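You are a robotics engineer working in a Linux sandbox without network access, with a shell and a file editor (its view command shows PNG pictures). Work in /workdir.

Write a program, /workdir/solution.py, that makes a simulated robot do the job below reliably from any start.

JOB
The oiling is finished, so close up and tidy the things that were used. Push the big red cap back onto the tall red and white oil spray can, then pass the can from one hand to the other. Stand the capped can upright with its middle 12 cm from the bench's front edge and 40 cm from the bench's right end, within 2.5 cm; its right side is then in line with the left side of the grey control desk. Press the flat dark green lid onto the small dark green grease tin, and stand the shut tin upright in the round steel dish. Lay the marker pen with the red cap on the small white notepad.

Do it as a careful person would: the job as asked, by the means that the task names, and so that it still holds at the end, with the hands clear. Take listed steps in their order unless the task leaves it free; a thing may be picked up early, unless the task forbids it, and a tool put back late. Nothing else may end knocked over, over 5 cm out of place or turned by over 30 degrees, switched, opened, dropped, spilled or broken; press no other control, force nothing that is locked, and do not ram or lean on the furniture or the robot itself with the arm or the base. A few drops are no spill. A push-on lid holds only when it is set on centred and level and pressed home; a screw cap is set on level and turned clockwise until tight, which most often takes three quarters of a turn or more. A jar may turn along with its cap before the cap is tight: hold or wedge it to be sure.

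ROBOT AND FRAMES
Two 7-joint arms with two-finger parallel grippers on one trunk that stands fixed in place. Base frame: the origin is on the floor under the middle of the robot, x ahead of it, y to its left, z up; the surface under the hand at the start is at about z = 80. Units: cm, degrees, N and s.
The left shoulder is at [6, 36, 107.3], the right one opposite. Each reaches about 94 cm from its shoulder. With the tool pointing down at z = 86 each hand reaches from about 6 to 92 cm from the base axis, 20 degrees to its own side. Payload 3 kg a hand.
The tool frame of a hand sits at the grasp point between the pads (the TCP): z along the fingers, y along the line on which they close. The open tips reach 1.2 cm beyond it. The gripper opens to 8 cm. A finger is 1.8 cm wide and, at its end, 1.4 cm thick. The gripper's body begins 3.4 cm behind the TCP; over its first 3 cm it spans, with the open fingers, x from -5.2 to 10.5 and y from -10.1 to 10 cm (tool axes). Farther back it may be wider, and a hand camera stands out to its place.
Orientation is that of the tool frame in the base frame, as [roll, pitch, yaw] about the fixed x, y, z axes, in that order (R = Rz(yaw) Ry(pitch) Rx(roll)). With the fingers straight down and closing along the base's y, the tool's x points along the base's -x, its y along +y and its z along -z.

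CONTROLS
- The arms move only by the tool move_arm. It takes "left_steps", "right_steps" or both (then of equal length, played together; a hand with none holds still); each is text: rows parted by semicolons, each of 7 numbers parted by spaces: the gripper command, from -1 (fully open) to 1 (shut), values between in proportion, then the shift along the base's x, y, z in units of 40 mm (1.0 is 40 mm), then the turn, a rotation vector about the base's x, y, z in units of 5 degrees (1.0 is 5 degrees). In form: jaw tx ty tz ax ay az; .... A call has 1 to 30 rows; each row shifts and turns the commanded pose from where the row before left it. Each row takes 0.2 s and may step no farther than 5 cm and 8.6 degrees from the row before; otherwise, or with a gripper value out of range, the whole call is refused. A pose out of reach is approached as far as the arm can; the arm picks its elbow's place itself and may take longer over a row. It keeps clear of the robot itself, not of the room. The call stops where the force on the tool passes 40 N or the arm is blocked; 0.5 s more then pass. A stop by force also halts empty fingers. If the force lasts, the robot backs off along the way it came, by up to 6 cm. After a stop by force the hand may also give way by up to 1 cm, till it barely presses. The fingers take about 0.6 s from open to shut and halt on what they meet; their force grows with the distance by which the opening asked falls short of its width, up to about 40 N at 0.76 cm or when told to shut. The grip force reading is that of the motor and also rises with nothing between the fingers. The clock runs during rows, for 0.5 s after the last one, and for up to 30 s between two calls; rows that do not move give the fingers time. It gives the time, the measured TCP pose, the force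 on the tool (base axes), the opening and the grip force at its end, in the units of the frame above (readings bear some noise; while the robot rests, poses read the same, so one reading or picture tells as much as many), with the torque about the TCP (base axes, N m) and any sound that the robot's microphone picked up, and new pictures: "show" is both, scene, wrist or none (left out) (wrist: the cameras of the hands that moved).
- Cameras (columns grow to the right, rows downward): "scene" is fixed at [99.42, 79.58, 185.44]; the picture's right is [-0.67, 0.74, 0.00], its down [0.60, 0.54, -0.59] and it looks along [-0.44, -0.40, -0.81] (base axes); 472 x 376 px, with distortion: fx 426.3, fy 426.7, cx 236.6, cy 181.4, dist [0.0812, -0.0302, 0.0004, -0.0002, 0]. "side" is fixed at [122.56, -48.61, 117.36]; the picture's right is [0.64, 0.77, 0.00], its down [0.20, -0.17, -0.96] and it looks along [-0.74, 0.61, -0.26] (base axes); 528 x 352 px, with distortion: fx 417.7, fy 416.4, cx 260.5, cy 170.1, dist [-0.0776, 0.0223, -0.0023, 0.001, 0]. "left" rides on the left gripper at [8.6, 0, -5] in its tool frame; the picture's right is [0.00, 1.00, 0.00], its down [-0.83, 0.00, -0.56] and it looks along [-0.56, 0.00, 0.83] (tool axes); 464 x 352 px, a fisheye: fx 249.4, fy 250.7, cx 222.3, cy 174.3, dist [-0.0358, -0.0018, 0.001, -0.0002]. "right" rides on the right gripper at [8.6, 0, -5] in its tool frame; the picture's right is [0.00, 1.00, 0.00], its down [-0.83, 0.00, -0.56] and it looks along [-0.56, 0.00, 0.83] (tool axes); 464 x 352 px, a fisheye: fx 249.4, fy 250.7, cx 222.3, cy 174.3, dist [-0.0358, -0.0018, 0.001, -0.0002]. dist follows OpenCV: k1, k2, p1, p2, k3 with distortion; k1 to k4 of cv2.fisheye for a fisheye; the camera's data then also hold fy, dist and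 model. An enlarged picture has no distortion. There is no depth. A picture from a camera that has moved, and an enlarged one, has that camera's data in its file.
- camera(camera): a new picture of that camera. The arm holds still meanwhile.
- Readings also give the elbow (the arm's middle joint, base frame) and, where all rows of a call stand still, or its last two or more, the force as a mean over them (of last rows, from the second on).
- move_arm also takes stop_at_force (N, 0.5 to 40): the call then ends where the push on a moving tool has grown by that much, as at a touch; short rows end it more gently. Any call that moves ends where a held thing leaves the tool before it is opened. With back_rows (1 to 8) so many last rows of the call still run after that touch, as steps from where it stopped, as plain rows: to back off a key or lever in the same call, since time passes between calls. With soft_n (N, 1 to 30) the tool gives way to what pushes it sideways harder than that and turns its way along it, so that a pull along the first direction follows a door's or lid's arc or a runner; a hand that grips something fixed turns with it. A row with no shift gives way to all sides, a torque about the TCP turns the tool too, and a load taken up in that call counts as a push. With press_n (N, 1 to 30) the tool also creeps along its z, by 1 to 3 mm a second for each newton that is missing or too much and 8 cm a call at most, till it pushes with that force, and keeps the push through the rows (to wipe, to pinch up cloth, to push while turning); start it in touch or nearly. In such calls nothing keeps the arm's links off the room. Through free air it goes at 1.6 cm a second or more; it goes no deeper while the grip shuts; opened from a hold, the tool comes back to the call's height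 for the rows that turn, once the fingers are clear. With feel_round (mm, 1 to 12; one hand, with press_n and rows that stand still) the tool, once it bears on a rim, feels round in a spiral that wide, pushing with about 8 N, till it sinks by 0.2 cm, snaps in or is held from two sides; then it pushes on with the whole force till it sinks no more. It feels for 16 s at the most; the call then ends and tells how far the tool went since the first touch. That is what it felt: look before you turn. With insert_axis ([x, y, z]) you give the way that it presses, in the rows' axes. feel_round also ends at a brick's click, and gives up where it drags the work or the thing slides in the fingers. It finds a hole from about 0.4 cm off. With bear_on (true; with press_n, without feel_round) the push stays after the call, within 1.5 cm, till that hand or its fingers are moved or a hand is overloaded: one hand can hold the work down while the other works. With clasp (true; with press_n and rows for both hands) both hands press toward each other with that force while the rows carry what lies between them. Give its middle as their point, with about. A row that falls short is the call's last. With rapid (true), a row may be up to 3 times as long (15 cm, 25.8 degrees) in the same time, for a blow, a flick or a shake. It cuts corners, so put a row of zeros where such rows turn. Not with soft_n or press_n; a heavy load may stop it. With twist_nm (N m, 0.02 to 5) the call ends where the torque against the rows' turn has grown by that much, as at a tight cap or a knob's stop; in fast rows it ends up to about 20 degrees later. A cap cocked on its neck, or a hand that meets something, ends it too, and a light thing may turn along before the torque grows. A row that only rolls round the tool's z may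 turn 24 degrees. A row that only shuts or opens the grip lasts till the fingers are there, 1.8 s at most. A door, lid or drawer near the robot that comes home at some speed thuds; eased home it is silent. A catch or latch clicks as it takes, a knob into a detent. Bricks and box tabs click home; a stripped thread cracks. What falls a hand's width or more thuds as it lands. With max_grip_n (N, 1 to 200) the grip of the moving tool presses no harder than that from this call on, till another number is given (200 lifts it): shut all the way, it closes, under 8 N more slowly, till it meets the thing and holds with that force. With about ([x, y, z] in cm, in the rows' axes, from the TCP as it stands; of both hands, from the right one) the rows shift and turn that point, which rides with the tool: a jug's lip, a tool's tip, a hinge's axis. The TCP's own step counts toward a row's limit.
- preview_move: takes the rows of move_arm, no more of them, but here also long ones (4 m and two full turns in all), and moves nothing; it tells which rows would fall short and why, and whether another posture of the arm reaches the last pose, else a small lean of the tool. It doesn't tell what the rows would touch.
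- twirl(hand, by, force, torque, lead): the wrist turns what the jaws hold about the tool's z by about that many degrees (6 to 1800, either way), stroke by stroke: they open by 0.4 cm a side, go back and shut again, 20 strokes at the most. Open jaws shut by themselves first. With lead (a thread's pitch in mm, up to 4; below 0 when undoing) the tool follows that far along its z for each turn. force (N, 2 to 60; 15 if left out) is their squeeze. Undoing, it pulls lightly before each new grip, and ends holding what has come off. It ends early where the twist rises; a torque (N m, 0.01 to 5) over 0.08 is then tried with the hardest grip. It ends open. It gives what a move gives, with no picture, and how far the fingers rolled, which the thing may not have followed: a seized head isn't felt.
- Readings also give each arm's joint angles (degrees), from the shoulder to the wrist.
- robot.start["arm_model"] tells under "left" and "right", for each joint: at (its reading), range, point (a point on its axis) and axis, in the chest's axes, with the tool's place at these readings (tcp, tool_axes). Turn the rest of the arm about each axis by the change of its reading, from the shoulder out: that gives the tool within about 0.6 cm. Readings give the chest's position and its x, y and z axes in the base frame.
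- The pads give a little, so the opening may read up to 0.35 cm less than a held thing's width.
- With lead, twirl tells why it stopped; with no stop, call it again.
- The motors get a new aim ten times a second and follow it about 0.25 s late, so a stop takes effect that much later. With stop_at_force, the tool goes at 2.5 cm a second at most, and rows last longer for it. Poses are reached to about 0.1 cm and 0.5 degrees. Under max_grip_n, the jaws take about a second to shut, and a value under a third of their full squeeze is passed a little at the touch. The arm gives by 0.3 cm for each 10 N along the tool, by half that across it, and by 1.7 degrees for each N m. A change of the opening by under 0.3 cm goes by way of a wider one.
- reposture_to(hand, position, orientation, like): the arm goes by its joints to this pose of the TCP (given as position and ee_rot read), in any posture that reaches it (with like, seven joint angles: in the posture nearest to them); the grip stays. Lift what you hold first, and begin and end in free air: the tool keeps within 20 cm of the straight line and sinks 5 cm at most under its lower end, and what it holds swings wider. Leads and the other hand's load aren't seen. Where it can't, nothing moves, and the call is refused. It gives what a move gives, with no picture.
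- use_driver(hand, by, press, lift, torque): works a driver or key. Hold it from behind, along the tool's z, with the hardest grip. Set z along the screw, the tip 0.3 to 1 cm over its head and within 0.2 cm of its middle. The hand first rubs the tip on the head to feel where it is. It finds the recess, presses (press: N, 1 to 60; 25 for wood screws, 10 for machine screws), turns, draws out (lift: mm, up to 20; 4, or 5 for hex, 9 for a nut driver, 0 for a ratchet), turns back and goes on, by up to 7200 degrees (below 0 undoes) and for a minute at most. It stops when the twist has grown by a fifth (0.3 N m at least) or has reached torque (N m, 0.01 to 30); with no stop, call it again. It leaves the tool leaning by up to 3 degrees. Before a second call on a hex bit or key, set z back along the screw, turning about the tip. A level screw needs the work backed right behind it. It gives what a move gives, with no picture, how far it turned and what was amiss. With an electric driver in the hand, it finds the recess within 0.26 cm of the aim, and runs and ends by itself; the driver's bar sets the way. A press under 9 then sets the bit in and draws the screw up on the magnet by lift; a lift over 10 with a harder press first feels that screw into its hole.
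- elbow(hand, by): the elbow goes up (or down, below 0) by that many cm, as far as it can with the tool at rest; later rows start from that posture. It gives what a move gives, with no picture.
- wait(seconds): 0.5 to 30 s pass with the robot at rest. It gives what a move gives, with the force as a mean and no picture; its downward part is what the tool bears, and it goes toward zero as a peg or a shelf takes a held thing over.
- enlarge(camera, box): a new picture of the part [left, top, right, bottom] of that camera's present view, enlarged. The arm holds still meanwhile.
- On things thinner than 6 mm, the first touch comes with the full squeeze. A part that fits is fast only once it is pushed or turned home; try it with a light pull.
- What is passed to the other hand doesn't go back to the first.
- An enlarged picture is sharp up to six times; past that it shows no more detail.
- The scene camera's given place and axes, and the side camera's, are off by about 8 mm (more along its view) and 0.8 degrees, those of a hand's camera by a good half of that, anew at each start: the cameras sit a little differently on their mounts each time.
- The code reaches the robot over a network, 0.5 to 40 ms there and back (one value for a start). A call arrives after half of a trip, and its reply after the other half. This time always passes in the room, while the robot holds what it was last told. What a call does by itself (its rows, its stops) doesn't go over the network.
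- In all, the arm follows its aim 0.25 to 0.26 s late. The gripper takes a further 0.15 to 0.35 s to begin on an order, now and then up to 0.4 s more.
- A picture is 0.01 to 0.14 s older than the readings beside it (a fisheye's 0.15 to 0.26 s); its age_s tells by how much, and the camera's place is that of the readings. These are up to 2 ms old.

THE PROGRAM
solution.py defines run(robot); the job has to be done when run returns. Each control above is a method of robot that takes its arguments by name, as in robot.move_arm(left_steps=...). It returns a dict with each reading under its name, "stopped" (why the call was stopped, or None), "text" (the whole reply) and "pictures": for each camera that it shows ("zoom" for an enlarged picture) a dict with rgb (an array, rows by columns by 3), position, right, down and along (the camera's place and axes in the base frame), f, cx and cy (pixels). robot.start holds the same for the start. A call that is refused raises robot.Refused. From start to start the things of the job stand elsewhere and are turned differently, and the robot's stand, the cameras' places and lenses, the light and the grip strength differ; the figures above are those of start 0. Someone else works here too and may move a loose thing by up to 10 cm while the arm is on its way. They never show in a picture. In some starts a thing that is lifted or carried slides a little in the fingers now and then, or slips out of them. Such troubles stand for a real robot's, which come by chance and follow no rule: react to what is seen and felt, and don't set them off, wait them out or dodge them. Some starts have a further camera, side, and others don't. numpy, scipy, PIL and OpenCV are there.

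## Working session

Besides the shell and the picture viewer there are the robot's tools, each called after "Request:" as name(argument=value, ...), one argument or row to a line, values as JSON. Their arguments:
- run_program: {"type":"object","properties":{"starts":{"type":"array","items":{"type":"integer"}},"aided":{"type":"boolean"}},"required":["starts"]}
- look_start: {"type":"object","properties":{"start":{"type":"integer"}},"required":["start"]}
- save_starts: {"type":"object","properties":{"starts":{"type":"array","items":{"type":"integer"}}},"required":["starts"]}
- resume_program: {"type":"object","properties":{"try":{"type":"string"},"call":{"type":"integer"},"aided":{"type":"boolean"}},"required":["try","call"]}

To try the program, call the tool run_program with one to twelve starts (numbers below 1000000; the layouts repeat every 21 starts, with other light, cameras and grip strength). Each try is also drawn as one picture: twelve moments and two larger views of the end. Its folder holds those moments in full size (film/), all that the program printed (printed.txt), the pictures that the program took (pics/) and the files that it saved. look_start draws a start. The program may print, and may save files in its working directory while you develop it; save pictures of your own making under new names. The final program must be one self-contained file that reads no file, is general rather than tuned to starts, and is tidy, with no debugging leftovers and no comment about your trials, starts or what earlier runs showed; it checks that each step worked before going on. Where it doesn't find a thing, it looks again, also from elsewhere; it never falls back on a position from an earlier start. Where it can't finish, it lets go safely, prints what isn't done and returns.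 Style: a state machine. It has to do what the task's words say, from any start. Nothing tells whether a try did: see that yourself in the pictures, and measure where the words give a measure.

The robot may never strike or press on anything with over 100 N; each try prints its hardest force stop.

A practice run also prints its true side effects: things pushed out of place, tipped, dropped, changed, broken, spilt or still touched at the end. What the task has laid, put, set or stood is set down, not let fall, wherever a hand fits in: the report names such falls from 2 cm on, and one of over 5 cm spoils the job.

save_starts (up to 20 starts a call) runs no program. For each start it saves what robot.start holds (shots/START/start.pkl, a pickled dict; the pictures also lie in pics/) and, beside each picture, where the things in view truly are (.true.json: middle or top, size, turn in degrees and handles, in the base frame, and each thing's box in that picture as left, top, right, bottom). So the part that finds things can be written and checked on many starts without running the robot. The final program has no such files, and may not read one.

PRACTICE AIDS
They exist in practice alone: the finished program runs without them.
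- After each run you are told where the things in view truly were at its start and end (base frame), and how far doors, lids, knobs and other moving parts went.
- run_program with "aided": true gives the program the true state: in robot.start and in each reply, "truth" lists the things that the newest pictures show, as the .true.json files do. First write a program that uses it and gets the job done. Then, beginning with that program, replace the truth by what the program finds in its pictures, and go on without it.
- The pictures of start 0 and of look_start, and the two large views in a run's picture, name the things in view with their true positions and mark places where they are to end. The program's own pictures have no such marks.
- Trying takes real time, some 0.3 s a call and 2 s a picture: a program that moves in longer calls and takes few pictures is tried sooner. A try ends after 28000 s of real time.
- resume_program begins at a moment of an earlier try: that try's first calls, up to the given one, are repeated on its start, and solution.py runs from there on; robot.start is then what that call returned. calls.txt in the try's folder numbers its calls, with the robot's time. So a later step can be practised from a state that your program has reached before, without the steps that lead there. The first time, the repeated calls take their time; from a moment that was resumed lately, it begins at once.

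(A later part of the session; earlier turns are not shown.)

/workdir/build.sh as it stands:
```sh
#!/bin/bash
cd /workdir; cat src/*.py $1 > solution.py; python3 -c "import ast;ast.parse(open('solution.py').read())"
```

```bash
cd /workdir && for s in 2 5 8 13; do echo == $s; grep -E "heard|press_again" runs/054_start$s/trace.txt | cut -c1-230; done | head -80
```

```text
== 2
88 t155.0 cap_can/press_on/press_down l n8 {'press_n': 20} -> [74.35, 24.14, 95.1] [-179.8, 0.6, 164.9] w6.48 F[-4.98, 0.55, 18.23] T[-0.05, 0.1, 0.01] j[7, 32, 3, 91, -2, 56, -4]  {'heard': 'snap'}
115 t202.5 pass_can/_shut/set_opening r n1  -> [61.14, -0.72, 91.72] [50.5, -89.7, -170.4] w6.52 F[-2.43, 0.91, 0.22] T[-0.04, -0.18, 0.03] j[19, 29, 5, 125, 140, 68, 14]  {'heard': 'pop'}
130 t231.9 press_again/pick/travel/move r n15  -> [61.4, -0.0, 103.26] [179.8, 0.1, -149.9] w7.99 F[0.0, 0.7, 0.3] T[-0.01, 0.01, 0.01] j[24, 22, 10, 95, -4, 64, 6]  
131 t232.6 press_again/pick/look_again r n1  -> [61.42, -0.05, 103.25] [179.7, 0.3, -150.0] w7.99 F[0.12, 0.34, 0.21] T[0.02, 0.02, -0.02] j[24, 22, 10, 95, -4, 63, 5]  
132 pic right press_again/pick/look_again
133 t233.4 press_again/pick/descend/move r n1  -> [61.46, -0.44, 103.27] [179.7, 0.3, -149.9] w7.99 F[-0.1, -0.5, 0.1] T[0.02, 0.0, 0.01] j[24, 21, 10, 96, -4, 63, 5]  
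134 t235.3 press_again/pick/descend/feel r n7 {'stop_at_force': 5.0} -> [61.49, -0.39, 99.73] [179.7, 0.2, -150.0] w7.99 F[0.3, 0.5, 0.4] T[0.0, -0.01, 0.01] j[24, 23, 10, 98, -4, 59, 5]  
135 t236.0 press_again/pick/look_again r n1  -> [61.49, -0.37, 99.76] [179.7, 0.3, -150.0] w7.99 F[-0.11, 0.03, -0.09] T[0.0, 0.04, 0.02] j[24, 23, 10, 98, -4, 59, 5]  
136 pic right press_again/pick/look_again
137 t239.4 press_again/pick/feel r n14 {'stop_at_force': 5.0} -> [61.5, -0.44, 95.07] [179.7, 0.2, -150.0] w7.99 F[-0.4, 0.2, -0.5] T[0.01, -0.01, 0.0] j[24, 26, 10, 100, -5, 53, 6]  
138 t240.1 press_again/pick/settle r n1  -> [61.48, -0.3, 95.2] [179.9, -0.2, -150.0] w7.99 F[-0.2, 0.0, -0.5] T[0.04, 0.03, -0.04] j[24, 27, 10, 100, -5, 54, 6]  
139 t241.9 press_again/pick/close/set_opening r n1  -> [61.49, -0.29, 95.2] [179.9, -0.2, -150.0] w6.52 F[0.07, -0.09, 0.12] T[-0.03, 0.02, -0.04] j[24, 27, 10, 100, -5, 54, 6]  
140 t244.0 press_again/press_on/press_down r n8 {'press_n': 10} -> [61.57, -0.26, 95.17] [179.9, 0.1, -150.0] w6.52 F[-2.04, -1.34, 9.22] T[0.02, 0.09, 0.0] j[24, 27, 10, 100, -5, 54, 6]  
141 t246.1 press_again/press_on/press_down r n8 {'press_n': 20} -> [61.63, -0.2, 95.06] [-180.0, 0.4, -150.0] w6.52 F[-3.59, -2.23, 18.16] T[-0.07, 0.04, 0.0] j[24, 27, 10, 100, -6, 53, 6]  {'heard': 'snap'}
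142 t248.1 press_again/join/let_go/set_opening r n1  -> [61.62, -0.22, 95.07] [-180.0, 0.4, -150.0] w7.98 F[-0.27, -0.18, 0.62] T[-0.03, 0.03, -0.05] j[24, 27, 10, 100, -6, 53, 6]  
143 t249.6 press_again/join/rise/move r n5  -> [61.46, -0.32, 101.94] [-179.8, -0.1, -150.0] w7.98 F[-0.1, -0.6, 0.9] T[0.01, 0.01, 0.0] j[24, 22, 10, 96, -5, 62, 6]  
144 t250.3 press_again/join/rise/move r n1  -> [61.72, -0.23, 103.16] [180.0, 0.4, -150.0] w7.98 F[0.5, 0.6, 0.8] T[-0.01, 0.02, -0.01] j[24, 22, 10, 95, -4, 63, 5]  
145 t251.0 press_again/join/rise/look_again r n1  -> [61.67, -0.22, 103.17] [180.0, 0.4, -150.0] w7.98 F[-0.15, -0.12, 0.01] T[-0.01, 0.02, -0.02] j[24, 22, 10, 95, -4, 63, 5]  
146 pic right press_again/join/rise/look_again
178 t299.0 shut_tin/seat_lid/press_on/press_down r n8 {'press_n': 12} -> [73.95, 5.77, 85.75] [179.8, 0.4, 165.0] w4.58 F[-2.2, -0.43, 10.19] T[-0.1, -0.03, 0.03] j[32, 65, 0, 47, 0, 68, 47]  {'heard': 'snap'}
== 5
68 t105.0 cap_can/press_on/press_down l n8 {'press_n': 20} -> [72.5, 24.32, 95.14] [-179.9, 8.7, 150.0] w6.53 F[-4.39, 0.58, 18.03] T[-0.03, 0.05, -0.03] j[1, 26, 10, 104, -1, 43, -20]  {'heard': 'snap'}
97 t152.0 pass_can/_shut/set_opening r n1  -> [61.61, -5.59, 92.13] [53.9, -89.6, -153.7] w7.97 F[-0.25, 0.29, -1.25] T[-0.01, 0.01, -0.01] j[12, 32, 1, 119, 110, 80, 26]  {'heard': 'pop'}
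117 t180.1 press_again/pick/travel/move r n14  -> [60.68, -5.05, 103.38] [180.0, 0.1, -150.1] w8.01 F[0.1, -0.5, -0.8] T[0.01, 0.0, 0.02] j[23, 16, 7, 103, -2, 61, 1]  
118 t180.8 press_again/pick/look_again r n1  -> [60.72, -5.02, 103.33] [-179.9, 0.3, -150.1] w8.01 F[0.1, 0.13, -0.03] T[0.01, 0.03, -0.01] j[23, 16, 7, 104, -2, 60, 1]  
119 pic right press_again/pick/look_again
120 t181.6 press_again/pick/descend/move r n1  -> [61.01, -4.88, 103.46] [-179.9, 0.3, -150.1] w8.01 F[0.0, -0.2, 0.5] T[0.02, 0.0, 0.0] j[23, 16, 7, 103, -2, 61, 1]  
121 t183.7 press_again/pick/descend/feel r n8 {'stop_at_force': 5.0} -> [61.05, -4.98, 99.67] [-179.9, 0.3, -150.1] w8.01 F[0.4, -0.1, -0.2] T[-0.01, 0.0, -0.02] j[23, 18, 7, 105, -3, 56, 1]  
122 t184.4 press_again/pick/look_again r n1  -> [61.06, -4.97, 99.7] [-179.9, 0.3, -150.1] w8.01 F[0.19, -0.15, -0.32] T[-0.01, 0.01, 0.0] j[23, 18, 7, 105, -3, 56, 1]  
123 pic right press_again/pick/look_again
124 t187.8 press_again/pick/feel r n14 {'stop_at_force': 5.0} -> [61.06, -5.0, 95.08] [-179.9, 0.3, -150.1] w8.01 F[-0.1, 0.2, 0.1] T[0.0, -0.01, -0.04] j[23, 22, 7, 108, -4, 50, 2]  
125 t189.4 press_again/pick/close/set_opening r n1  -> [61.05, -4.99, 95.07] [-180.0, 0.3, -150.0] w6.55 F[-0.18, 0.09, 0.05] T[0.01, -0.02, -0.01] j[23, 22, 7, 108, -4, 50, 2]  
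126 t191.5 press_again/press_on/press_down r n8 {'press_n': 10} -> [61.11, -4.95, 95.05] [-179.9, 0.6, -150.0] w6.55 F[-2.19, -0.78, 9.59] T[0.02, 0.09, 0.02] j[23, 22, 7, 108, -4, 50, 2]  
127 t193.6 press_again/press_on/press_down r n8 {'press_n': 20} -> [61.12, -4.93, 94.96] [-180.0, 0.8, -150.0] w6.55 F[-4.6, -0.69, 18.36] T[0.04, 0.05, 0.06] j[23, 22, 7, 108, -4, 50, 2]  {'heard': 'snap'}
128 t194.9 press_again/join/let_go/set_opening r n1  -> [61.22, -4.91, 94.95] [-179.9, 0.8, -150.0] w7.94 F[-0.45, 0.04, 0.54] T[-0.01, -0.01, 0.01] j[23, 22, 7, 108, -4, 50, 2]  
129 t196.5 press_again/join/rise/move r n5  -> [61.03, -5.01, 101.86] [180.0, 0.4, -150.0] w7.94 F[-0.6, 0.2, -0.3] T[-0.01, -0.03, 0.03] j[22, 17, 8, 104, -3, 59, 1]  
130 t197.2 press_again/join/rise/move r n1  -> [61.24, -4.91, 103.14] [-179.9, 0.8, -150.0] w7.94 F[-0.2, 0.1, 0.2] T[0.0, 0.03, 0.0] j[22, 16, 8, 103, -3, 60, 1]  
131 t197.9 press_again/join/rise/look_again r n1  -> [61.24, -4.92, 103.13] [-179.9, 0.8, -150.0] w7.94 F[-0.46, 0.19, -0.22] T[-0.01, 0.02, 0.0] j[22, 16, 8, 103, -3, 60, 1]  
132 pic right press_again/join/rise/look_again
169 t251.4 shut_tin/seat_lid/press_on/press_down r n8 {'press_n': 12} -> [75.67, 2.54, 85.75] [-179.8, -16.6, -30.0] w4.60 F[-0.04, -0.7, 10.47] T[-0.12, 0.09, 0.01] j[22, 58, 16, 63, -34, 55, -102]  {'heard': 'snap'}
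== 8
73 t98.8 cap_can/press_on/press_down l n8 {'press_n': 20} -> [70.22, 19.28, 95.03] [-179.7, 0.5, 165.5] w6.47 F[-3.07, 0.75, 18.17] T[-0.05, 0.11, 0.03] j[8, 27, 8, 100, -4, 53, 2]  {'heard': 'snap'}
100 t143.4 pass_can/_shut/set_opening r n1  -> [56.01, -5.33, 91.93] [-130.3, -89.4, 20.5] w6.54 F[-1.0, 0.48, 0.05] T[-0.04, 0.0, 0.01] j[14, 24, 2, 134, 124, 76, 18]  {'heard': 'pop'}
116 t172.2 press_again/pick/travel/move r n13  -> [56.09, -5.22, 103.06] [-179.8, 0.1, -150.1] w7.99 F[0.6, -0.3, -0.4] T[-0.01, 0.02, 0.0] j[22, 9, 10, 113, -2, 58, 3]  
117 t172.9 press_again/pick/look_again r n1  -> [56.09, -5.25, 103.07] [-179.9, 0.3, -150.1] w7.99 F[0.09, 0.32, -0.09] T[-0.05, 0.01, 0.01] j[22, 9, 10, 114, -2, 57, 3]  
118 pic right press_again/pick/look_again
119 t173.7 press_again/pick/descend/move r n1  -> [56.1, -5.13, 102.88] [-179.9, 0.3, -150.1] w7.99 F[0.5, -0.6, 0.9] T[-0.03, 0.01, 0.02] j[22, 9, 10, 113, -2, 57, 3]  
120 t175.7 press_again/pick/descend/feel r n7 {'stop_at_force': 5.0} -> [56.17, -5.07, 99.95] [-179.9, 0.3, -150.1] w7.99 F[0.2, -0.4, 0.0] T[0.02, 0.06, 0.03] j[22, 11, 10, 115, -2, 53, 4]  
121 t176.4 press_again/pick/look_again r n1  -> [56.17, -5.09, 99.93] [-179.9, 0.3, -150.1] w7.99 F[0.1, -0.11, -0.36] T[-0.03, -0.02, 0.01] j[22, 11, 10, 115, -2, 53, 4]  
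122 pic right press_again/pick/look_again
123 t177.3 press_again/pick/settle r n1  -> [56.2, -5.18, 99.91] [-179.9, -0.2, -150.1] w7.99 F[0.6, 0.2, -0.1] T[0.06, -0.04, -0.01] j[22, 12, 10, 115, -2, 54, 3]  
124 t180.6 press_again/pick/feel r n14 {'stop_at_force': 5.0} -> [56.24, -5.21, 95.27] [-179.9, -0.2, -150.1] w7.99 F[-1.1, 0.0, -0.7] T[0.03, -0.04, -0.03] j[22, 15, 9, 117, -3, 48, 4]  
125 t182.2 press_again/pick/close/set_opening r n1  -> [56.22, -5.16, 95.27] [179.8, -0.2, -150.1] w6.51 F[0.14, 0.1, 1.2] T[-0.02, -0.03, -0.04] j[22, 15, 10, 117, -3, 48, 4]  
126 t184.3 press_again/press_on/press_down r n8 {'press_n': 10} -> [56.26, -5.1, 95.27] [179.8, -0.1, -150.1] w6.51 F[-1.46, -0.98, 9.42] T[-0.02, 0.03, 0.01] j[22, 15, 10, 117, -3, 48, 4]  
127 t186.4 press_again/press_on/press_down r n8 {'press_n': 20} -> [56.23, -5.11, 95.12] [179.7, 0.0, -150.1] w6.50 F[-3.97, -0.91, 18.24] T[-0.04, 0.12, 0.01] j[22, 16, 10, 117, -3, 48, 4]  {'heard': 'snap'}
128 t188.4 press_again/join/let_go/set_opening r n1  -> [56.19, -5.13, 95.13] [179.7, 0.0, -150.1] w8.02 F[-0.05, 0.04, 0.22] T[0.04, -0.02, 0.0] j[22, 15, 10, 117, -3, 48, 4]  
129 t189.7 press_again/join/rise/move r n4  -> [56.26, -5.17, 102.14] [-179.8, 0.0, -150.1] w8.02 F[-0.5, 0.8, -1.1] T[0.01, 0.02, 0.0] j[22, 10, 10, 114, -2, 57, 3]  
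130 t190.5 press_again/join/rise/move r n1  -> [56.08, -5.13, 103.04] [-179.8, 0.0, -150.1] w8.02 F[0.1, 0.3, 0.2] T[-0.02, 0.03, 0.0] j[22, 9, 10, 113, -2, 58, 3]  
131 t191.2 press_again/join/rise/look_again r n1  -> [56.09, -5.14, 103.05] [-179.8, 0.0, -150.1] w8.02 F[-0.06, -0.13, 0.01] T[-0.01, 0.01, -0.01] j[22, 9, 10, 113, -2, 58, 3]  
132 pic right press_again/join/rise/look_again
162 t235.8 shut_tin/seat_lid/press_on/press_down r n8 {'press_n': 12} -> [68.91, 2.71, 85.89] [179.8, -15.8, 165.2] w4.57 F[-2.04, -1.17, 10.75] T[-0.09, 0.02, -0.01] j[25, 58, 7, 58, 5, 75, 42]  {'heard': 'snap'}
== 13
66 t96.4 cap_can/press_on/press_down l n8 {'press_n': 20} -> [70.43, 14.28, 95.12] [-179.8, 0.8, 180.0] w6.53 F[-3.25, 0.81, 18.18] T[0.13, 0.05, -0.01] j[12, 30, 8, 95, -5, 55, 22]  {'heard': 'snap'}
92 t140.4 pass_can/_shut/set_opening r n1  -> [56.65, -10.47, 91.82] [39.2, -89.8, -129.5] w6.52 F[-2.71, 0.07, 0.02] T[0.0, -0.22, 0.03] j[1, 30, 5, 124, 94, 85, 25]  {'heard': 'pop'}
107 t168.9 press_again/pick/travel/move r n12  -> [56.46, -10.31, 103.32] [179.9, 0.1, -150.2] w8.01 F[1.3, -0.1, -0.8] T[0.01, 0.02, 0.01] j[14, 5, 13, 118, -1, 57, -2]  
108 t170.4 press_again/pick/look_again r n1  -> [56.52, -10.22, 103.32] [179.9, 0.1, -150.2] w8.01 F[-0.07, -0.16, 0.01] T[0.04, 0.03, -0.01] j[14, 6, 13, 118, -1, 57, -2]  
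109 pic right press_again/pick/look_again
110 t171.2 press_again/pick/descend/move r n1  -> [56.56, -10.07, 103.25] [179.9, 0.1, -150.2] w8.01 F[-0.3, 0.2, -0.2] T[0.01, 0.04, -0.01] j[14, 6, 13, 117, -1, 57, -2]  
111 t173.2 press_again/pick/descend/feel r n7 {'stop_at_force': 5.0} -> [56.68, -10.15, 99.79] [179.9, 0.0, -150.2] w8.01 F[0.8, 0.0, -0.5] T[0.01, 0.01, 0.01] j[15, 8, 13, 120, -2, 52, -1]  
112 t173.9 press_again/pick/look_again r n1  -> [56.68, -10.16, 99.81] [179.9, 0.1, -150.2] w8.01 F[0.02, -0.09, 0.02] T[0.0, 0.01, 0.0] j[15, 8, 13, 120, -2, 52, -1]  
113 pic right press_again/pick/look_again
114 t177.3 press_again/pick/feel r n14 {'stop_at_force': 5.0} -> [56.76, -10.02, 95.26] [179.9, 0.0, -150.2] w8.01 F[-1.0, -0.8, -0.3] T[0.01, -0.05, 0.0] j[15, 12, 12, 121, -4, 46, 0]  
115 t178.0 press_again/pick/settle r n1  -> [56.77, -10.15, 95.17] [179.9, 0.0, -150.2] w8.01 F[-0.6, 0.0, 0.1] T[0.0, 0.0, -0.02] j[15, 12, 12, 122, -4, 46, 0]  
116 t179.7 press_again/pick/close/set_opening r n1  -> [56.78, -10.16, 95.17] [179.9, 0.0, -150.2] w6.48 F[0.08, -0.04, 0.21] T[-0.01, 0.01, -0.01] j[15, 12, 12, 122, -4, 46, 0]  
117 t181.8 press_again/press_on/press_down r n8 {'press_n': 10} -> [56.82, -10.15, 95.14] [179.9, 0.2, -150.2] w6.48 F[-1.5, -0.51, 9.2] T[-0.01, 0.02, 0.01] j[15, 12, 12, 122, -4, 46, 0]  
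118 t183.9 press_again/press_on/press_down r n8 {'press_n': 20} -> [56.84, -10.17, 95.02] [180.0, 0.5, -150.3] w6.48 F[-3.65, -1.91, 18.69] T[0.0, 0.03, 0.01] j[15, 13, 12, 122, -4, 46, 0]  {'heard': 'snap'}
119 t185.7 press_again/join/let_go/set_opening r n1  -> [56.83, -10.18, 95.02] [180.0, 0.5, -150.3] w8.01 F[-0.15, -0.31, 0.29] T[-0.03, 0.01, 0.01] j[15, 12, 12, 122, -4, 46, 0]  
120 t187.2 press_again/join/rise/move r n5  -> [56.85, -10.29, 102.17] [-179.9, 0.1, -150.3] w8.01 F[0.5, -0.1, 1.4] T[-0.01, 0.0, 0.01] j[14, 7, 13, 118, -2, 56, -2]  
121 t187.9 press_again/join/rise/move r n1  -> [56.83, -10.06, 102.94] [180.0, 0.5, -150.3] w8.01 F[-0.5, -0.6, -1.0] T[0.0, -0.02, -0.01] j[14, 6, 13, 118, -2, 56, -2]  
```

```bash
cd /workdir && ./build.sh dev/hook.py
```

```text
(no output)
```

Request:
run_program(
  starts=[0,1,2,3,4,5,6,7,8,9,10,11],
  aided=true,
)

```text
start 0: the program ran to its end; ended at 341 s after 209 calls; force stops 0; side effects: none; picture: runs/055_start0/film.png
truly, at the start (base frame, cm): penetrating oil can middle [66.2, 23.0, 88.1], turned -90.0 degrees; front of the bench top [58.2, 35.0, 80.0], turned -90.0 degrees; grease tin middle [68.1, 5.5, 82.5], turned 39.0 degrees; parts dish top [52.3, 11.7, 81.4], turned -176.0 degrees; marker pen middle [68.0, -21.0, 80.9], turned -90.0 degrees; pad of test records middle [55.6, -15.9, 80.4], turned 87.0 degrees; grease tin lid middle [67.0, -7.0, 80.5], turned -90.0 degrees; end cap middle [81.7, -15.6, 82.9], turned -90.0 degrees; end cap middle [81.5, -20.6, 82.9], turned -50.0 degrees; steel parts dish middle [52.3, 11.7, 82.1], turned -176.0 degrees; end cap middle [81.7, -25.6, 82.9], turned -10.0 degrees; finished cylinder middle [81.7, -15.6, 81.5],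 turned -90.0 degrees; tray of finished cylinders middle [79.2, -20.5, 80.6], turned -90.0 degrees; finished cylinder middle [81.5, -20.6, 81.5], turned -50.0 degrees; lid middle [65.0, 35.0, 82.3], turned -90.0 degrees; finished cylinder middle [81.7, -25.6, 81.5], turned -10.0 degrees
truly, at the end (base frame, cm): penetrating oil can middle [56.2, -5.3, 88.1], turned 170.0 degrees; front of the bench top [58.2, 35.0, 80.0], turned -90.0 degrees; grease tin middle [51.8, 11.6, 83.9], turned 40.0 degrees; parts dish top [52.3, 11.7, 81.4], turned -176.0 degrees; marker pen middle [55.3, -15.9, 81.7], turned -93.0 degrees; pad of test records middle [55.7, -15.9, 80.4], turned 87.0 degrees; grease tin lid middle [51.8, 11.6, 86.2], turned -134.0 degrees
truly, parts that move: upper coils slides from 0 (shut) to 8 (open) mm: 0 at the start, 0 to 0 on the way, 0 at the end; spring feeder slide slides from 0 (shut) to 66 (open) mm: 0 at the start, 0 to 0 on the way, 0 at the end
The job is done.

start 1: the program ran to its end; ended at 416 s after 227 calls; force stops 0; side effects: none; picture: runs/055_start1/film.png
truly, at the start (base frame, cm): penetrating oil can middle [76.2, 18.0, 88.1], turned -90.0 degrees; front of the bench top [68.2, 30.0, 80.0], turned -90.0 degrees; grease tin middle [74.0, -4.4, 82.5], turned 156.0 degrees; parts dish top [63.3, 11.2, 81.4], turned -98.0 degrees; marker pen middle [78.0, -26.0, 80.9], turned -90.0 degrees; pad of test records middle [61.7, -21.4, 80.4], turned 86.0 degrees; grease tin lid middle [77.0, -12.0, 80.5], turned -90.0 degrees; steel parts dish middle [63.3, 11.2, 82.1], turned -98.0 degrees; lid middle [75.0, 30.0, 82.3], turned -90.0 degrees; tray of finished cylinders middle [89.2, -25.5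, 80.6], turned -90.0 degrees; end cap middle [91.5, -25.6, 82.9], turned -50.0 degrees
truly, at the end (base frame, cm): penetrating oil can middle [66.4, -9.9, 88.1], turned -169.0 degrees; front of the bench top [68.2, 30.0, 80.0], turned -90.0 degrees; grease tin middle [63.3, 11.2, 83.9], turned 66.0 degrees; parts dish top [63.3, 11.2, 81.4], turned -98.0 degrees; marker pen middle [61.6, -21.4, 81.7], turned -95.0 degrees; pad of test records middle [61.7, -21.4, 80.4], turned 86.0 degrees
truly, parts that move: upper coils slides from 0 (shut) to 8 (open) mm: 0 at the start, 0 to 0 on the way, 0 at the end; spring feeder slide slides from 0 (shut) to 66 (open) mm: 0 at the start, 0 to 0 on the way, 0 at the end
The job is done.

start 2: the program ran to its end; ended at 572 s after 314 calls; force stops 0; side effects: none; picture: runs/055_start2/film.png
truly, at the start (base frame, cm): penetrating oil can middle [74.3, 24.3, 88.1], turned -111.0 degrees; front of the bench top [63.2, 40.0, 80.0], turned -90.0 degrees; grease tin middle [73.7, 5.7, 82.5], turned -139.0 degrees; parts dish top [60.8, 14.9, 81.4], turned -178.0 degrees; marker pen middle [73.0, -16.0, 80.9], turned -90.0 degrees; pad of test records middle [64.1, -16.6, 80.4], turned -111.0 degrees; grease tin lid middle [72.0, -2.0, 80.5], turned -90.0 degrees; end cap middle [86.5, -15.6, 82.9], turned -50.0 degrees; end cap middle [86.7, -10.6, 82.9], turned -90.0 degrees; end cap middle [86.7, -20.6, 82.9], turned -10.0 degrees; tray of finished cylinders middle [84.2, -15.5, 80.6], turned -90.0 degrees; finished cylinder middle [86.5, -15.6, 81.5], turned -50.0 degrees; finished cylinder middle [86.7, -10.6, 81.5], turned -90.0 degrees; finished cylinder middle [86.7, -20.6,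 81.5], turned -10.0 degrees; lid middle [70.0, 40.0, 82.3], turned -90.0 degrees; reject tray middle [84.2, -32.0, 80.6], turned -90.0 degrees
truly, at the end (base frame, cm): penetrating oil can middle [61.4, 0.0, 88.1], turned 161.0 degrees; front of the bench top [63.2, 40.0, 80.0], turned -90.0 degrees; grease tin middle [60.8, 14.8, 83.9], turned 161.0 degrees; parts dish top [60.8, 14.9, 81.4], turned -178.0 degrees; marker pen middle [63.9, -16.6, 81.7], turned -111.0 degrees; pad of test records middle [64.1, -16.6, 80.4], turned -111.0 degrees; grease tin lid middle [60.8, 14.8, 86.2], turned -177.0 degrees
truly, parts that move: spring feeder slide slides from 0 (shut) to 66 (open) mm: 0 at the start, 0 to 0 on the way, 0 at the end; cap pusher slides from 0 (shut) to 83 (open) mm: 0 at the start, 0 to 0 on the way, 0 at the end; upper coils slides from 0 (shut) to 8 (open) mm: 0 at the start, 0 to 0 on the way, 0 at the end
make_room: the lid slipped out of the right hand
   at call 44
lay_pen: the pen slipped out of the right hand
   at call 238
The job is done.

start 3: the program ran to its end; ended at 339 s after 208 calls; force stops 0; side effects: none; picture: runs/055_start3/film.png
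truly, at the start (base frame, cm): penetrating oil can middle [67.3, 18.7, 88.1], turned -61.0 degrees; front of the bench top [58.2, 30.0, 80.0], turned -90.0 degrees; grease tin middle [70.8, 0.7, 82.5], turned -21.0 degrees; parts dish top [51.0, 18.0, 81.4], turned 102.0 degrees; marker pen middle [67.4, -22.6, 80.9], turned -101.0 degrees; pad of test records middle [50.7, -24.7, 80.4], turned 28.0 degrees; grease tin lid middle [67.0, -12.0, 80.5], turned -90.0 degrees; lid middle [65.0, 30.0, 82.3], turned -90.0 degrees; steel parts dish middle [51.0, 18.0, 82.1], turned 102.0 degrees; tray of finished cylinders middle [79.2, -25.5, 80.6], turned -90.0 degrees; end cap middle [81.5, -25.6, 82.9], turned -50.0 degrees; end cap middle [81.7, -20.6, 82.9], turned -90.0 degrees; end cap middle [81.7, -30.6, 82.9], turned -10.0 degrees; finished cylinder middle [81.5, -25.6, 81.5], turned -50.0 degrees; finished cylinder middle [81.7, -20.6, 81.5], turned -90.0 degrees
truly, at the end (base frame, cm): penetrating oil can middle [55.9, -10.0, 88.1], turned -120.0 degrees; front of the bench top [58.2, 30.0, 80.0], turned -90.0 degrees; grease tin middle [50.6, 18.2, 83.9], turned -21.0 degrees; parts dish top [51.0, 18.0, 81.4], turned 102.0 degrees; marker pen middle [50.4, -24.8, 81.7], turned -152.0 degrees; pad of test records middle [50.7, -24.7, 80.4], turned 28.0 degrees; grease tin lid middle [50.6, 18.2, 86.2], turned -45.0 degrees; lid middle [55.9, -10.0, 95.3], turned -135.0 degrees; steel parts dish middle [51.0, 18.0, 82.1], turned 102.0 degrees
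truly, parts that move: spring feeder slide slides from 0 (shut) to 66 (open) mm: 0 at the start, 0 to 0 on the way, 0 at the end; upper coils slides from 0 (shut) to 8 (open) mm: 0 at the start, 0 to 0 on the way, 0 at the end
The job is done.

start 4: the program ran to its end; ended at 352 s after 208 calls; force stops 0; side effects: none; picture: runs/055_start4/film.png
truly, at the start (base frame, cm): penetrating oil can middle [66.2, 18.0, 88.1], turned -90.0 degrees; front of the bench top [58.2, 30.0, 80.0], turned -90.0 degrees; grease tin middle [69.1, -5.2, 82.5], turned -87.0 degrees; parts dish top [51.1, 3.0, 81.4], turned -92.0 degrees; marker pen middle [68.0, -26.0, 80.9], turned -90.0 degrees; pad of test records middle [58.4, -22.6, 80.4], turned 161.0 degrees; lid middle [65.0, 30.0, 82.3], turned -90.0 degrees; steel parts dish middle [51.1, 3.0, 82.1], turned -92.0 degrees; grease tin lid middle [67.0, -12.0, 80.5], turned -90.0 degrees; spring feeder slide middle [92.0, 17.5, 82.6], slid to 0.0 (shut 0.0, open 6.6)
truly, at the end (base frame, cm): penetrating oil can middle [56.3, -9.9, 88.1], turned -150.0 degrees; front of the bench top [58.2, 30.0, 80.0], turned -90.0 degrees; grease tin middle [51.0, 3.2, 83.9], turned -117.0 degrees; parts dish top [51.1, 3.0, 81.4], turned -92.0 degrees; marker pen middle [58.5, -22.3, 81.7], turned 146.0 degrees; pad of test records middle [58.4, -22.6, 80.4], turned 161.0 degrees; lid middle [56.3, -9.9, 95.3], turned -135.0 degrees
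truly, parts that move: spring feeder slide slides from 0 (shut) to 66 (open) mm: 0 at the start, 0 to 0 on the way, 0 at the end; upper coils slides from 0 (shut) to 8 (open) mm: 0 at the start, 0 to 0 on the way, 0 at the end
The job is done.

start 5: the program ran to its end; ended at 481 s after 265 calls; force stops 0; side effects: none; picture: runs/055_start5/film.png
truly, at the start (base frame, cm): penetrating oil can middle [72.3, 24.4, 88.1], turned 39.0 degrees; front of the bench top [63.2, 35.0, 80.0], turned -90.0 degrees; grease tin middle [75.8, 2.5, 82.5], turned -51.0 degrees; parts dish top [56.2, 11.7, 81.4], turned -10.0 degrees; marker pen middle [68.8, -20.5, 80.9], turned -96.0 degrees; pad of test records middle [56.1, -18.0, 80.4], turned -8.0 degrees; grease tin lid middle [72.0, -7.0, 80.5], turned -90.0 degrees; lid middle [70.0, 35.0, 82.3], turned -90.0 degrees; steel parts dish middle [56.2, 11.7, 82.1], turned -10.0 degrees; end cap middle [86.5, -20.6, 82.9], turned -50.0 degrees; tray of finished cylinders middle [84.2, -20.5, 80.6], turned -90.0 degrees; end cap middle [86.7, -15.7, 82.9], turned -90.0 degrees
truly, at the end (base frame, cm): penetrating oil can middle [61.5, -4.9, 88.1], turned -32.0 degrees; front of the bench top [63.2, 35.0, 80.0], turned -90.0 degrees; grease tin middle [55.8, 11.8, 83.9], turned -50.0 degrees; parts dish top [56.2, 11.7, 81.4], turned -10.0 degrees; marker pen middle [56.1, -17.9, 81.7], turned -172.0 degrees; pad of test records middle [56.1, -18.0, 80.4], turned -8.0 degrees; grease tin lid middle [55.8, 11.8, 86.2], turned 15.0 degrees
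truly, parts that move: spring feeder slide slides from 0 (shut) to 66 (open) mm: 0 at the start, 0 to 0 on the way, 0 at the end; upper coils slides from 0 (shut) to 8 (open) mm: 0 at the start, 0 to 0 on the way, 0 at the end
shut_tin: the tin is not seen where it was
   at call 128
The job is done.

start 6: the program ran to its end; ended at 354 s after 210 calls; force stops 0; side effects: none; picture: runs/055_start6/film.png
truly, at the start (base frame, cm): penetrating oil can middle [68.6, 27.3, 88.1], turned -82.0 degrees; front of the bench top [58.2, 40.0, 80.0], turned -90.0 degrees; grease tin middle [64.5, 11.9, 82.5], turned -69.0 degrees; parts dish top [52.3, 25.5, 81.4], turned 91.0 degrees; marker pen middle [68.0, -16.0, 80.9], turned -90.0 degrees; pad of test records middle [51.5, -11.5, 80.4], turned -155.0 degrees; steel parts dish middle [52.3, 25.5, 82.1], turned 91.0 degrees; lid middle [65.0, 40.0, 82.3], turned -90.0 degrees; grease tin lid middle [67.0, -2.0, 80.5], turned -90.0 degrees; end cap middle [81.5, -15.6, 82.9], turned -50.0 degrees; end cap middle [81.7, -10.7, 82.9], turned -90.0 degrees; end cap middle [81.7, -20.7, 82.9], turned -10.0 degrees; tray of finished cylinders middle [79.2, -15.5, 80.6], turned -90.0 degrees; finished cylinder middle [81.5, -15.6, 81.5], turned -50.0 degrees; finished cylinder middle [81.7, -10.7, 81.5], turned -90.0 degrees; finished cylinder middle [81.7, -20.7, 81.5], turned -10.0 degrees
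truly, at the end (base frame, cm): penetrating oil can middle [56.4, 0.0, 88.1], turned -142.0 degrees; front of the bench top [58.2, 40.0, 80.0], turned -90.0 degrees; grease tin middle [51.9, 25.3, 83.9], turned -69.0 degrees; parts dish top [52.3, 25.5, 81.4], turned 91.0 degrees; marker pen middle [51.6, -11.6, 81.7], turned 26.0 degrees; pad of test records middle [51.5, -11.5, 80.4], turned -155.0 degrees; grease tin lid middle [51.9, 25.3, 86.2], turned -15.0 degrees; steel parts dish middle [52.3, 25.5, 82.1], turned 91.0 degrees
truly, parts that move: spring feeder slide slides from 0 (shut) to 66 (open) mm: 0 at the start, 0 to 0 on the way, 0 at the end; upper coils slides from 0 (shut) to 8 (open) mm: 0 at the start, 0 to 0 on the way, 0 at the end
The job is done.

start 7: the program ran to its end; ended at 356 s after 225 calls; force stops 0; side effects: none; picture: runs/055_start7/film.png
truly, at the start (base frame, cm): penetrating oil can middle [76.0, 20.3, 88.1], turned -167.0 degrees; front of the bench top [63.2, 35.0, 80.0], turned -90.0 degrees; grease tin middle [75.8, 3.9, 82.5], turned -118.0 degrees; parts dish top [59.1, 14.4, 81.4], turned 123.0 degrees; marker pen middle [73.5, -20.4, 80.9], turned 80.0 degrees; pad of test records middle [56.1, -20.3, 80.4], turned 30.0 degrees; lid middle [70.0, 35.0, 82.3], turned -90.0 degrees; steel parts dish middle [59.1, 14.4, 82.1], turned 123.0 degrees; grease tin lid middle [72.0, -7.0, 80.5], turned -90.0 degrees
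truly, at the end (base frame, cm): penetrating oil can middle [61.1, -4.6, 88.1], turned 133.0 degrees; front of the bench top [63.2, 35.0, 80.0], turned -90.0 degrees; grease tin middle [58.8, 14.3, 83.9], turned -118.0 degrees; parts dish top [59.1, 14.4, 81.4], turned 123.0 degrees; marker pen middle [56.1, -20.5, 81.7], turned 30.0 degrees; pad of test records middle [56.1, -20.3, 80.4], turned 30.0 degrees; grease tin lid middle [58.8, 14.3, 86.2], turned 29.0 degrees
truly, parts that move: spring feeder slide slides from 0 (shut) to 66 (open) mm: 0 at the start, 0 to 0 on the way, 0 at the end; upper coils slides from 0 (shut) to 8 (open) mm: 0 at the start, 0 to 0 on the way, 0 at the end
The job is done.

start 8: the program ran to its end; ended at 349 s after 211 calls; force stops 0; side effects: none; picture: runs/055_start8/film.png
truly, at the start (base frame, cm): penetrating oil can middle [70.3, 19.4, 88.1], turned -54.0 degrees; front of the bench top [58.2, 35.0, 80.0], turned -90.0 degrees; grease tin middle [68.8, 2.7, 82.5], turned -113.0 degrees; parts dish top [52.4, 14.9, 81.4], turned 108.0 degrees; marker pen middle [64.8, -19.0, 80.9], turned 155.0 degrees; pad of test records middle [49.4, -19.8, 80.4], turned -170.0 degrees; grease tin lid middle [67.0, -7.0, 80.5], turned -90.0 degrees; lid middle [65.0, 35.0, 82.3], turned -90.0 degrees; end cap middle [81.7, -15.6, 82.9], turned -90.0 degrees; end cap middle [81.5, -20.6, 82.9], turned -50.0 degrees; tray of finished cylinders middle [79.2, -20.5, 80.6], turned -90.0 degrees; finished cylinder middle [81.7, -15.6, 81.5], turned -90.0 degrees; end cap middle [81.7, -25.6, 82.9], turned -10.0 degrees; finished cylinder middle [81.5, -20.6, 81.5], turned -50.0 degrees; steel parts dish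 middle [52.4, 14.9, 82.1], turned 108.0 degrees; finished cylinder middle [81.7, -25.6, 81.5], turned -10.0 degrees
truly, at the end (base frame, cm): penetrating oil can middle [55.8, -4.8, 88.1], turned -132.0 degrees; front of the bench top [58.2, 35.0, 80.0], turned -90.0 degrees; grease tin middle [51.9, 14.9, 83.9], turned -114.0 degrees; parts dish top [52.4, 14.9, 81.4], turned 108.0 degrees; marker pen middle [49.1, -19.7, 81.7], turned -170.0 degrees; pad of test records middle [49.4, -19.8, 80.4], turned -170.0 degrees; grease tin lid middle [51.9, 14.9, 86.2], turned -45.0 degrees; steel parts dish middle [52.4, 14.9, 82.1], turned 108.0 degrees
truly, parts that move: upper coils slides from 0 (shut) to 8 (open) mm: 0 at the start, 0 to 0 on the way, 0 at the end; spring feeder slide slides from 0 (shut) to 66 (open) mm: 0 at the start, 0 to 0 on the way, 0 at the end
The job is done.

start 9: the program ran to its end; ended at 445 s after 269 calls; force stops 0; side effects: none; picture: runs/055_start9/film.png
truly, at the start (base frame, cm): penetrating oil can middle [74.6, 23.2, 88.1], turned -75.0 degrees; front of the bench top [63.2, 35.0, 80.0], turned -90.0 degrees; grease tin middle [75.9, 4.6, 82.5], turned -75.0 degrees; parts dish top [56.5, 19.1, 81.4], turned 89.0 degrees; marker pen middle [51.6, -17.1, 80.9], turned 105.0 degrees; pad of test records middle [64.9, -19.4, 80.4], turned 33.0 degrees; steel parts dish middle [56.5, 19.1, 82.1], turned 89.0 degrees; lid middle [70.0, 35.0, 82.3], turned -90.0 degrees; grease tin lid middle [72.0, -7.0, 80.5], turned -90.0 degrees; end cap middle [86.5, -20.6, 82.9], turned -50.0 degrees; end cap middle [86.7, -15.6, 82.9], turned -90.0 degrees; tray of finished cylinders middle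 [84.2, -20.5, 80.6], turned -90.0 degrees; end cap middle [86.7, -25.6, 82.9], turned -10.0 degrees
truly, at the end (base frame, cm): penetrating oil can middle [61.2, -5.0, 88.1], turned -134.0 degrees; front of the bench top [63.2, 35.0, 80.0], turned -90.0 degrees; grease tin middle [56.2, 19.2, 83.9], turned -77.0 degrees; parts dish top [56.5, 19.1, 81.4], turned 89.0 degrees; marker pen middle [65.1, -19.5, 81.7], turned 48.0 degrees; pad of test records middle [64.9, -19.4, 80.4], turned 33.0 degrees; grease tin lid middle [56.2, 19.2, 86.2], turned 40.0 degrees; steel parts dish middle [56.5, 19.1, 82.1], turned 89.0 degrees
truly, parts that move: spring feeder slide slides from 0 (shut) to 66 (open) mm: 0 at the start, 0 to 0 on the way, 0 at the end; cap pusher slides from 0 (shut) to 83 (open) mm: 0 at the start, 0 to 0 on the way, 0 at the end; upper coils slides from 0 (shut) to 8 (open) mm: 0 at the start, 0 to 0 on the way, 0 at the end
shut_tin: the lid slipped out of the right hand
   at call 121
The job is done.

start 10: the program ran to its end; ended at 407 s after 237 calls; force stops 0; side effects: none; picture: runs/055_start10/film.png
truly, at the start (base frame, cm): penetrating oil can middle [69.6, 29.5, 88.1], turned 10.0 degrees; front of the bench top [63.2, 40.0, 80.0], turned -90.0 degrees; grease tin middle [71.9, 4.4, 82.5], turned -101.0 degrees; parts dish top [61.2, 17.0, 81.4], turned -90.0 degrees; marker pen middle [72.7, -13.0, 80.9], turned -59.0 degrees; pad of test records middle [58.6, -16.5, 80.4], turned 46.0 degrees; grease tin lid middle [72.0, -2.0, 80.5], turned -90.0 degrees; end cap middle [86.5, -15.6, 82.9], turned -50.0 degrees; lid middle [70.0, 40.0, 82.3], turned -90.0 degrees; end cap middle [86.7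, -10.7, 82.9], turned -90.0 degrees; end cap middle [86.7, -20.7, 82.9], turned -10.0 degrees; steel parts dish middle [61.2, 17.0, 82.1], turned -90.0 degrees; tray of finished cylinders middle [84.2, -15.5, 80.6], turned -90.0 degrees; finished cylinder middle [86.5, -15.6, 81.5], turned -50.0 degrees; finished cylinder middle [86.7, -10.7, 81.5], turned -90.0 degrees; finished cylinder middle [86.7, -20.7, 81.5], turned -10.0 degrees
truly, at the end (base frame, cm): penetrating oil can middle [60.8, 0.0, 88.1], turned -89.0 degrees; front of the bench top [63.2, 40.0, 80.0], turned -90.0 degrees; grease tin middle [61.1, 16.8, 83.9], turned -130.0 degrees; parts dish top [61.2, 17.0, 81.4], turned -90.0 degrees; marker pen middle [58.5, -16.7, 81.7], turned -132.0 degrees; pad of test records middle [58.6, -16.5, 80.4], turned 46.0 degrees; grease tin lid middle [61.1, 16.8, 86.2], turned -149.0 degrees
truly, parts that move: spring feeder slide slides from 0 (shut) to 66 (open) mm: 0 at the start, 0 to 0 on the way, 0 at the end; upper coils slides from 0 (shut) to 8 (open) mm: 0 at the start, 0 to 0 on the way, 0 at the end
   off 141 pen [ 3.1 -9.2] [69.8, -3.6, 80.9] 0
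   off 145 pen [ 3.1 -9.2] [69.8, -3.6, 80.9] 0
   off 152 pen [ 3.1 -9.2] [69.8, -3.6, 80.9] 0
   off 172 pen [ 3.1 -9.2] [69.8, -3.6, 80.9] 0
   off 177 pen [ 3.1 -9.2] [69.8, -3.6, 80.9] 0
   off 181 pen [ 3.1 -9.2] [69.8, -3.6, 80.9] 0
   off 187 pen [ 3.1 -9.2] [69.8, -3.6, 80.9] 0
   off 193 pen [ 3.1 -9.2] [69.8, -3.6, 80.9] 0
The job is done.

start 11: the program ran to its end; ended at 559 s after 326 calls; force stops 0; side effects: none; picture: runs/055_start11/film.png
truly, at the start (base frame, cm): penetrating oil can middle [76.2, 23.0, 88.1], turned -90.0 degrees; front of the bench top [68.2, 35.0, 80.0], turned -90.0 degrees; grease tin middle [81.7, 1.8, 82.5], turned -152.0 degrees; parts dish top [66.2, 12.0, 81.4], turned -90.0 degrees; marker pen middle [74.3, -20.3, 80.9], turned 97.0 degrees; pad of test records middle [59.9, -21.5, 80.4], turned -138.0 degrees; grease tin lid middle [77.0, -7.0, 80.5], turned -90.0 degrees; lid middle [75.0, 35.0, 82.3], turned -90.0 degrees; steel parts dish middle [66.2, 12.0, 82.1], turned -90.0 degrees
truly, at the end (base frame, cm): penetrating oil can middle [65.7, -5.0, 88.1], turned -119.0 degrees; front of the bench top [68.2, 35.0, 80.0], turned -90.0 degrees; grease tin middle [66.2, 12.1, 83.9], turned -92.0 degrees; parts dish top [66.2, 12.0, 81.4], turned -90.0 degrees; marker pen middle [62.7, -21.6, 81.7], turned 43.0 degrees; pad of test records middle [62.9, -21.5, 80.4], turned -138.0 degrees
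truly, parts that move: upper coils slides from 0 (shut) to 8 (open) mm: 0 at the start, 0 to 0 on the way, 0 at the end; spring feeder slide slides from 0 (shut) to 66 (open) mm: 0 at the start, 0 to 0 on the way, 0 at the end
   off 78 pad [-3.1  0. ] [62.9, -21.6, 80.4] 0
   off 85 pad [-3.1  0. ] [62.9, -21.6, 80.4] 0
   off 89 pad [-3.1  0. ] [62.9, -21.6, 80.4] 0
   off 96 pad [-3.1  0. ] [62.9, -21.6, 80.4] 0
   off 122 pad [-3.1  0. ] [62.9, -21.6, 80.4] 0
   off 125 pad [-3.1  0. ] [62.9, -21.6, 80.4] 0
   off 129 pad [-3.1  0. ] [62.9, -21.6, 80.4] 0
   off 156 pad [-3.1  0. ] [62.9, -21.6, 80.4] 0
   off 165 pad [-3.1  0. ] [62.9, -21.6, 80.4] 0
   off 169 pad [-3.1  0. ] [62.9, -21.6, 80.4] 0
   off 180 pad [-3.  -0.1] [62.8, -21.5, 80.4] 0
   off 192 pad [-3.  -0.1] [62.8, -21.5, 80.4] 0
   off 211 pad [-3.  -0.1] [62.8, -21.5, 80.4] 0
   off 219 pad [-3.  -0.1] [62.8, -21.5, 80.4] 0
   off 224 pad [-3.  -0.1] [62.8, -21.5, 80.4] 0
   off 229 pad [-3.  -0.1] [62.8, -21.5, 80.4] 0
   off 235 pad [-3.  -0.1] [62.8, -21.5, 80.4] 0
   off 243 pad [-3.  -0.1] [62.8, -21.5, 80.4] 0
   off 247 pad [-3.  -0.1] [62.8, -21.5, 80.4] 0
   off 255 pad [-3.  -0.1] [62.8, -21.5, 80.4] 0
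lay_pen: the pad is not seen where it was
   at call 255
   off 265 pad [-3.  -0.1] [62.8, -21.5, 80.4] 0
The job is done.
```

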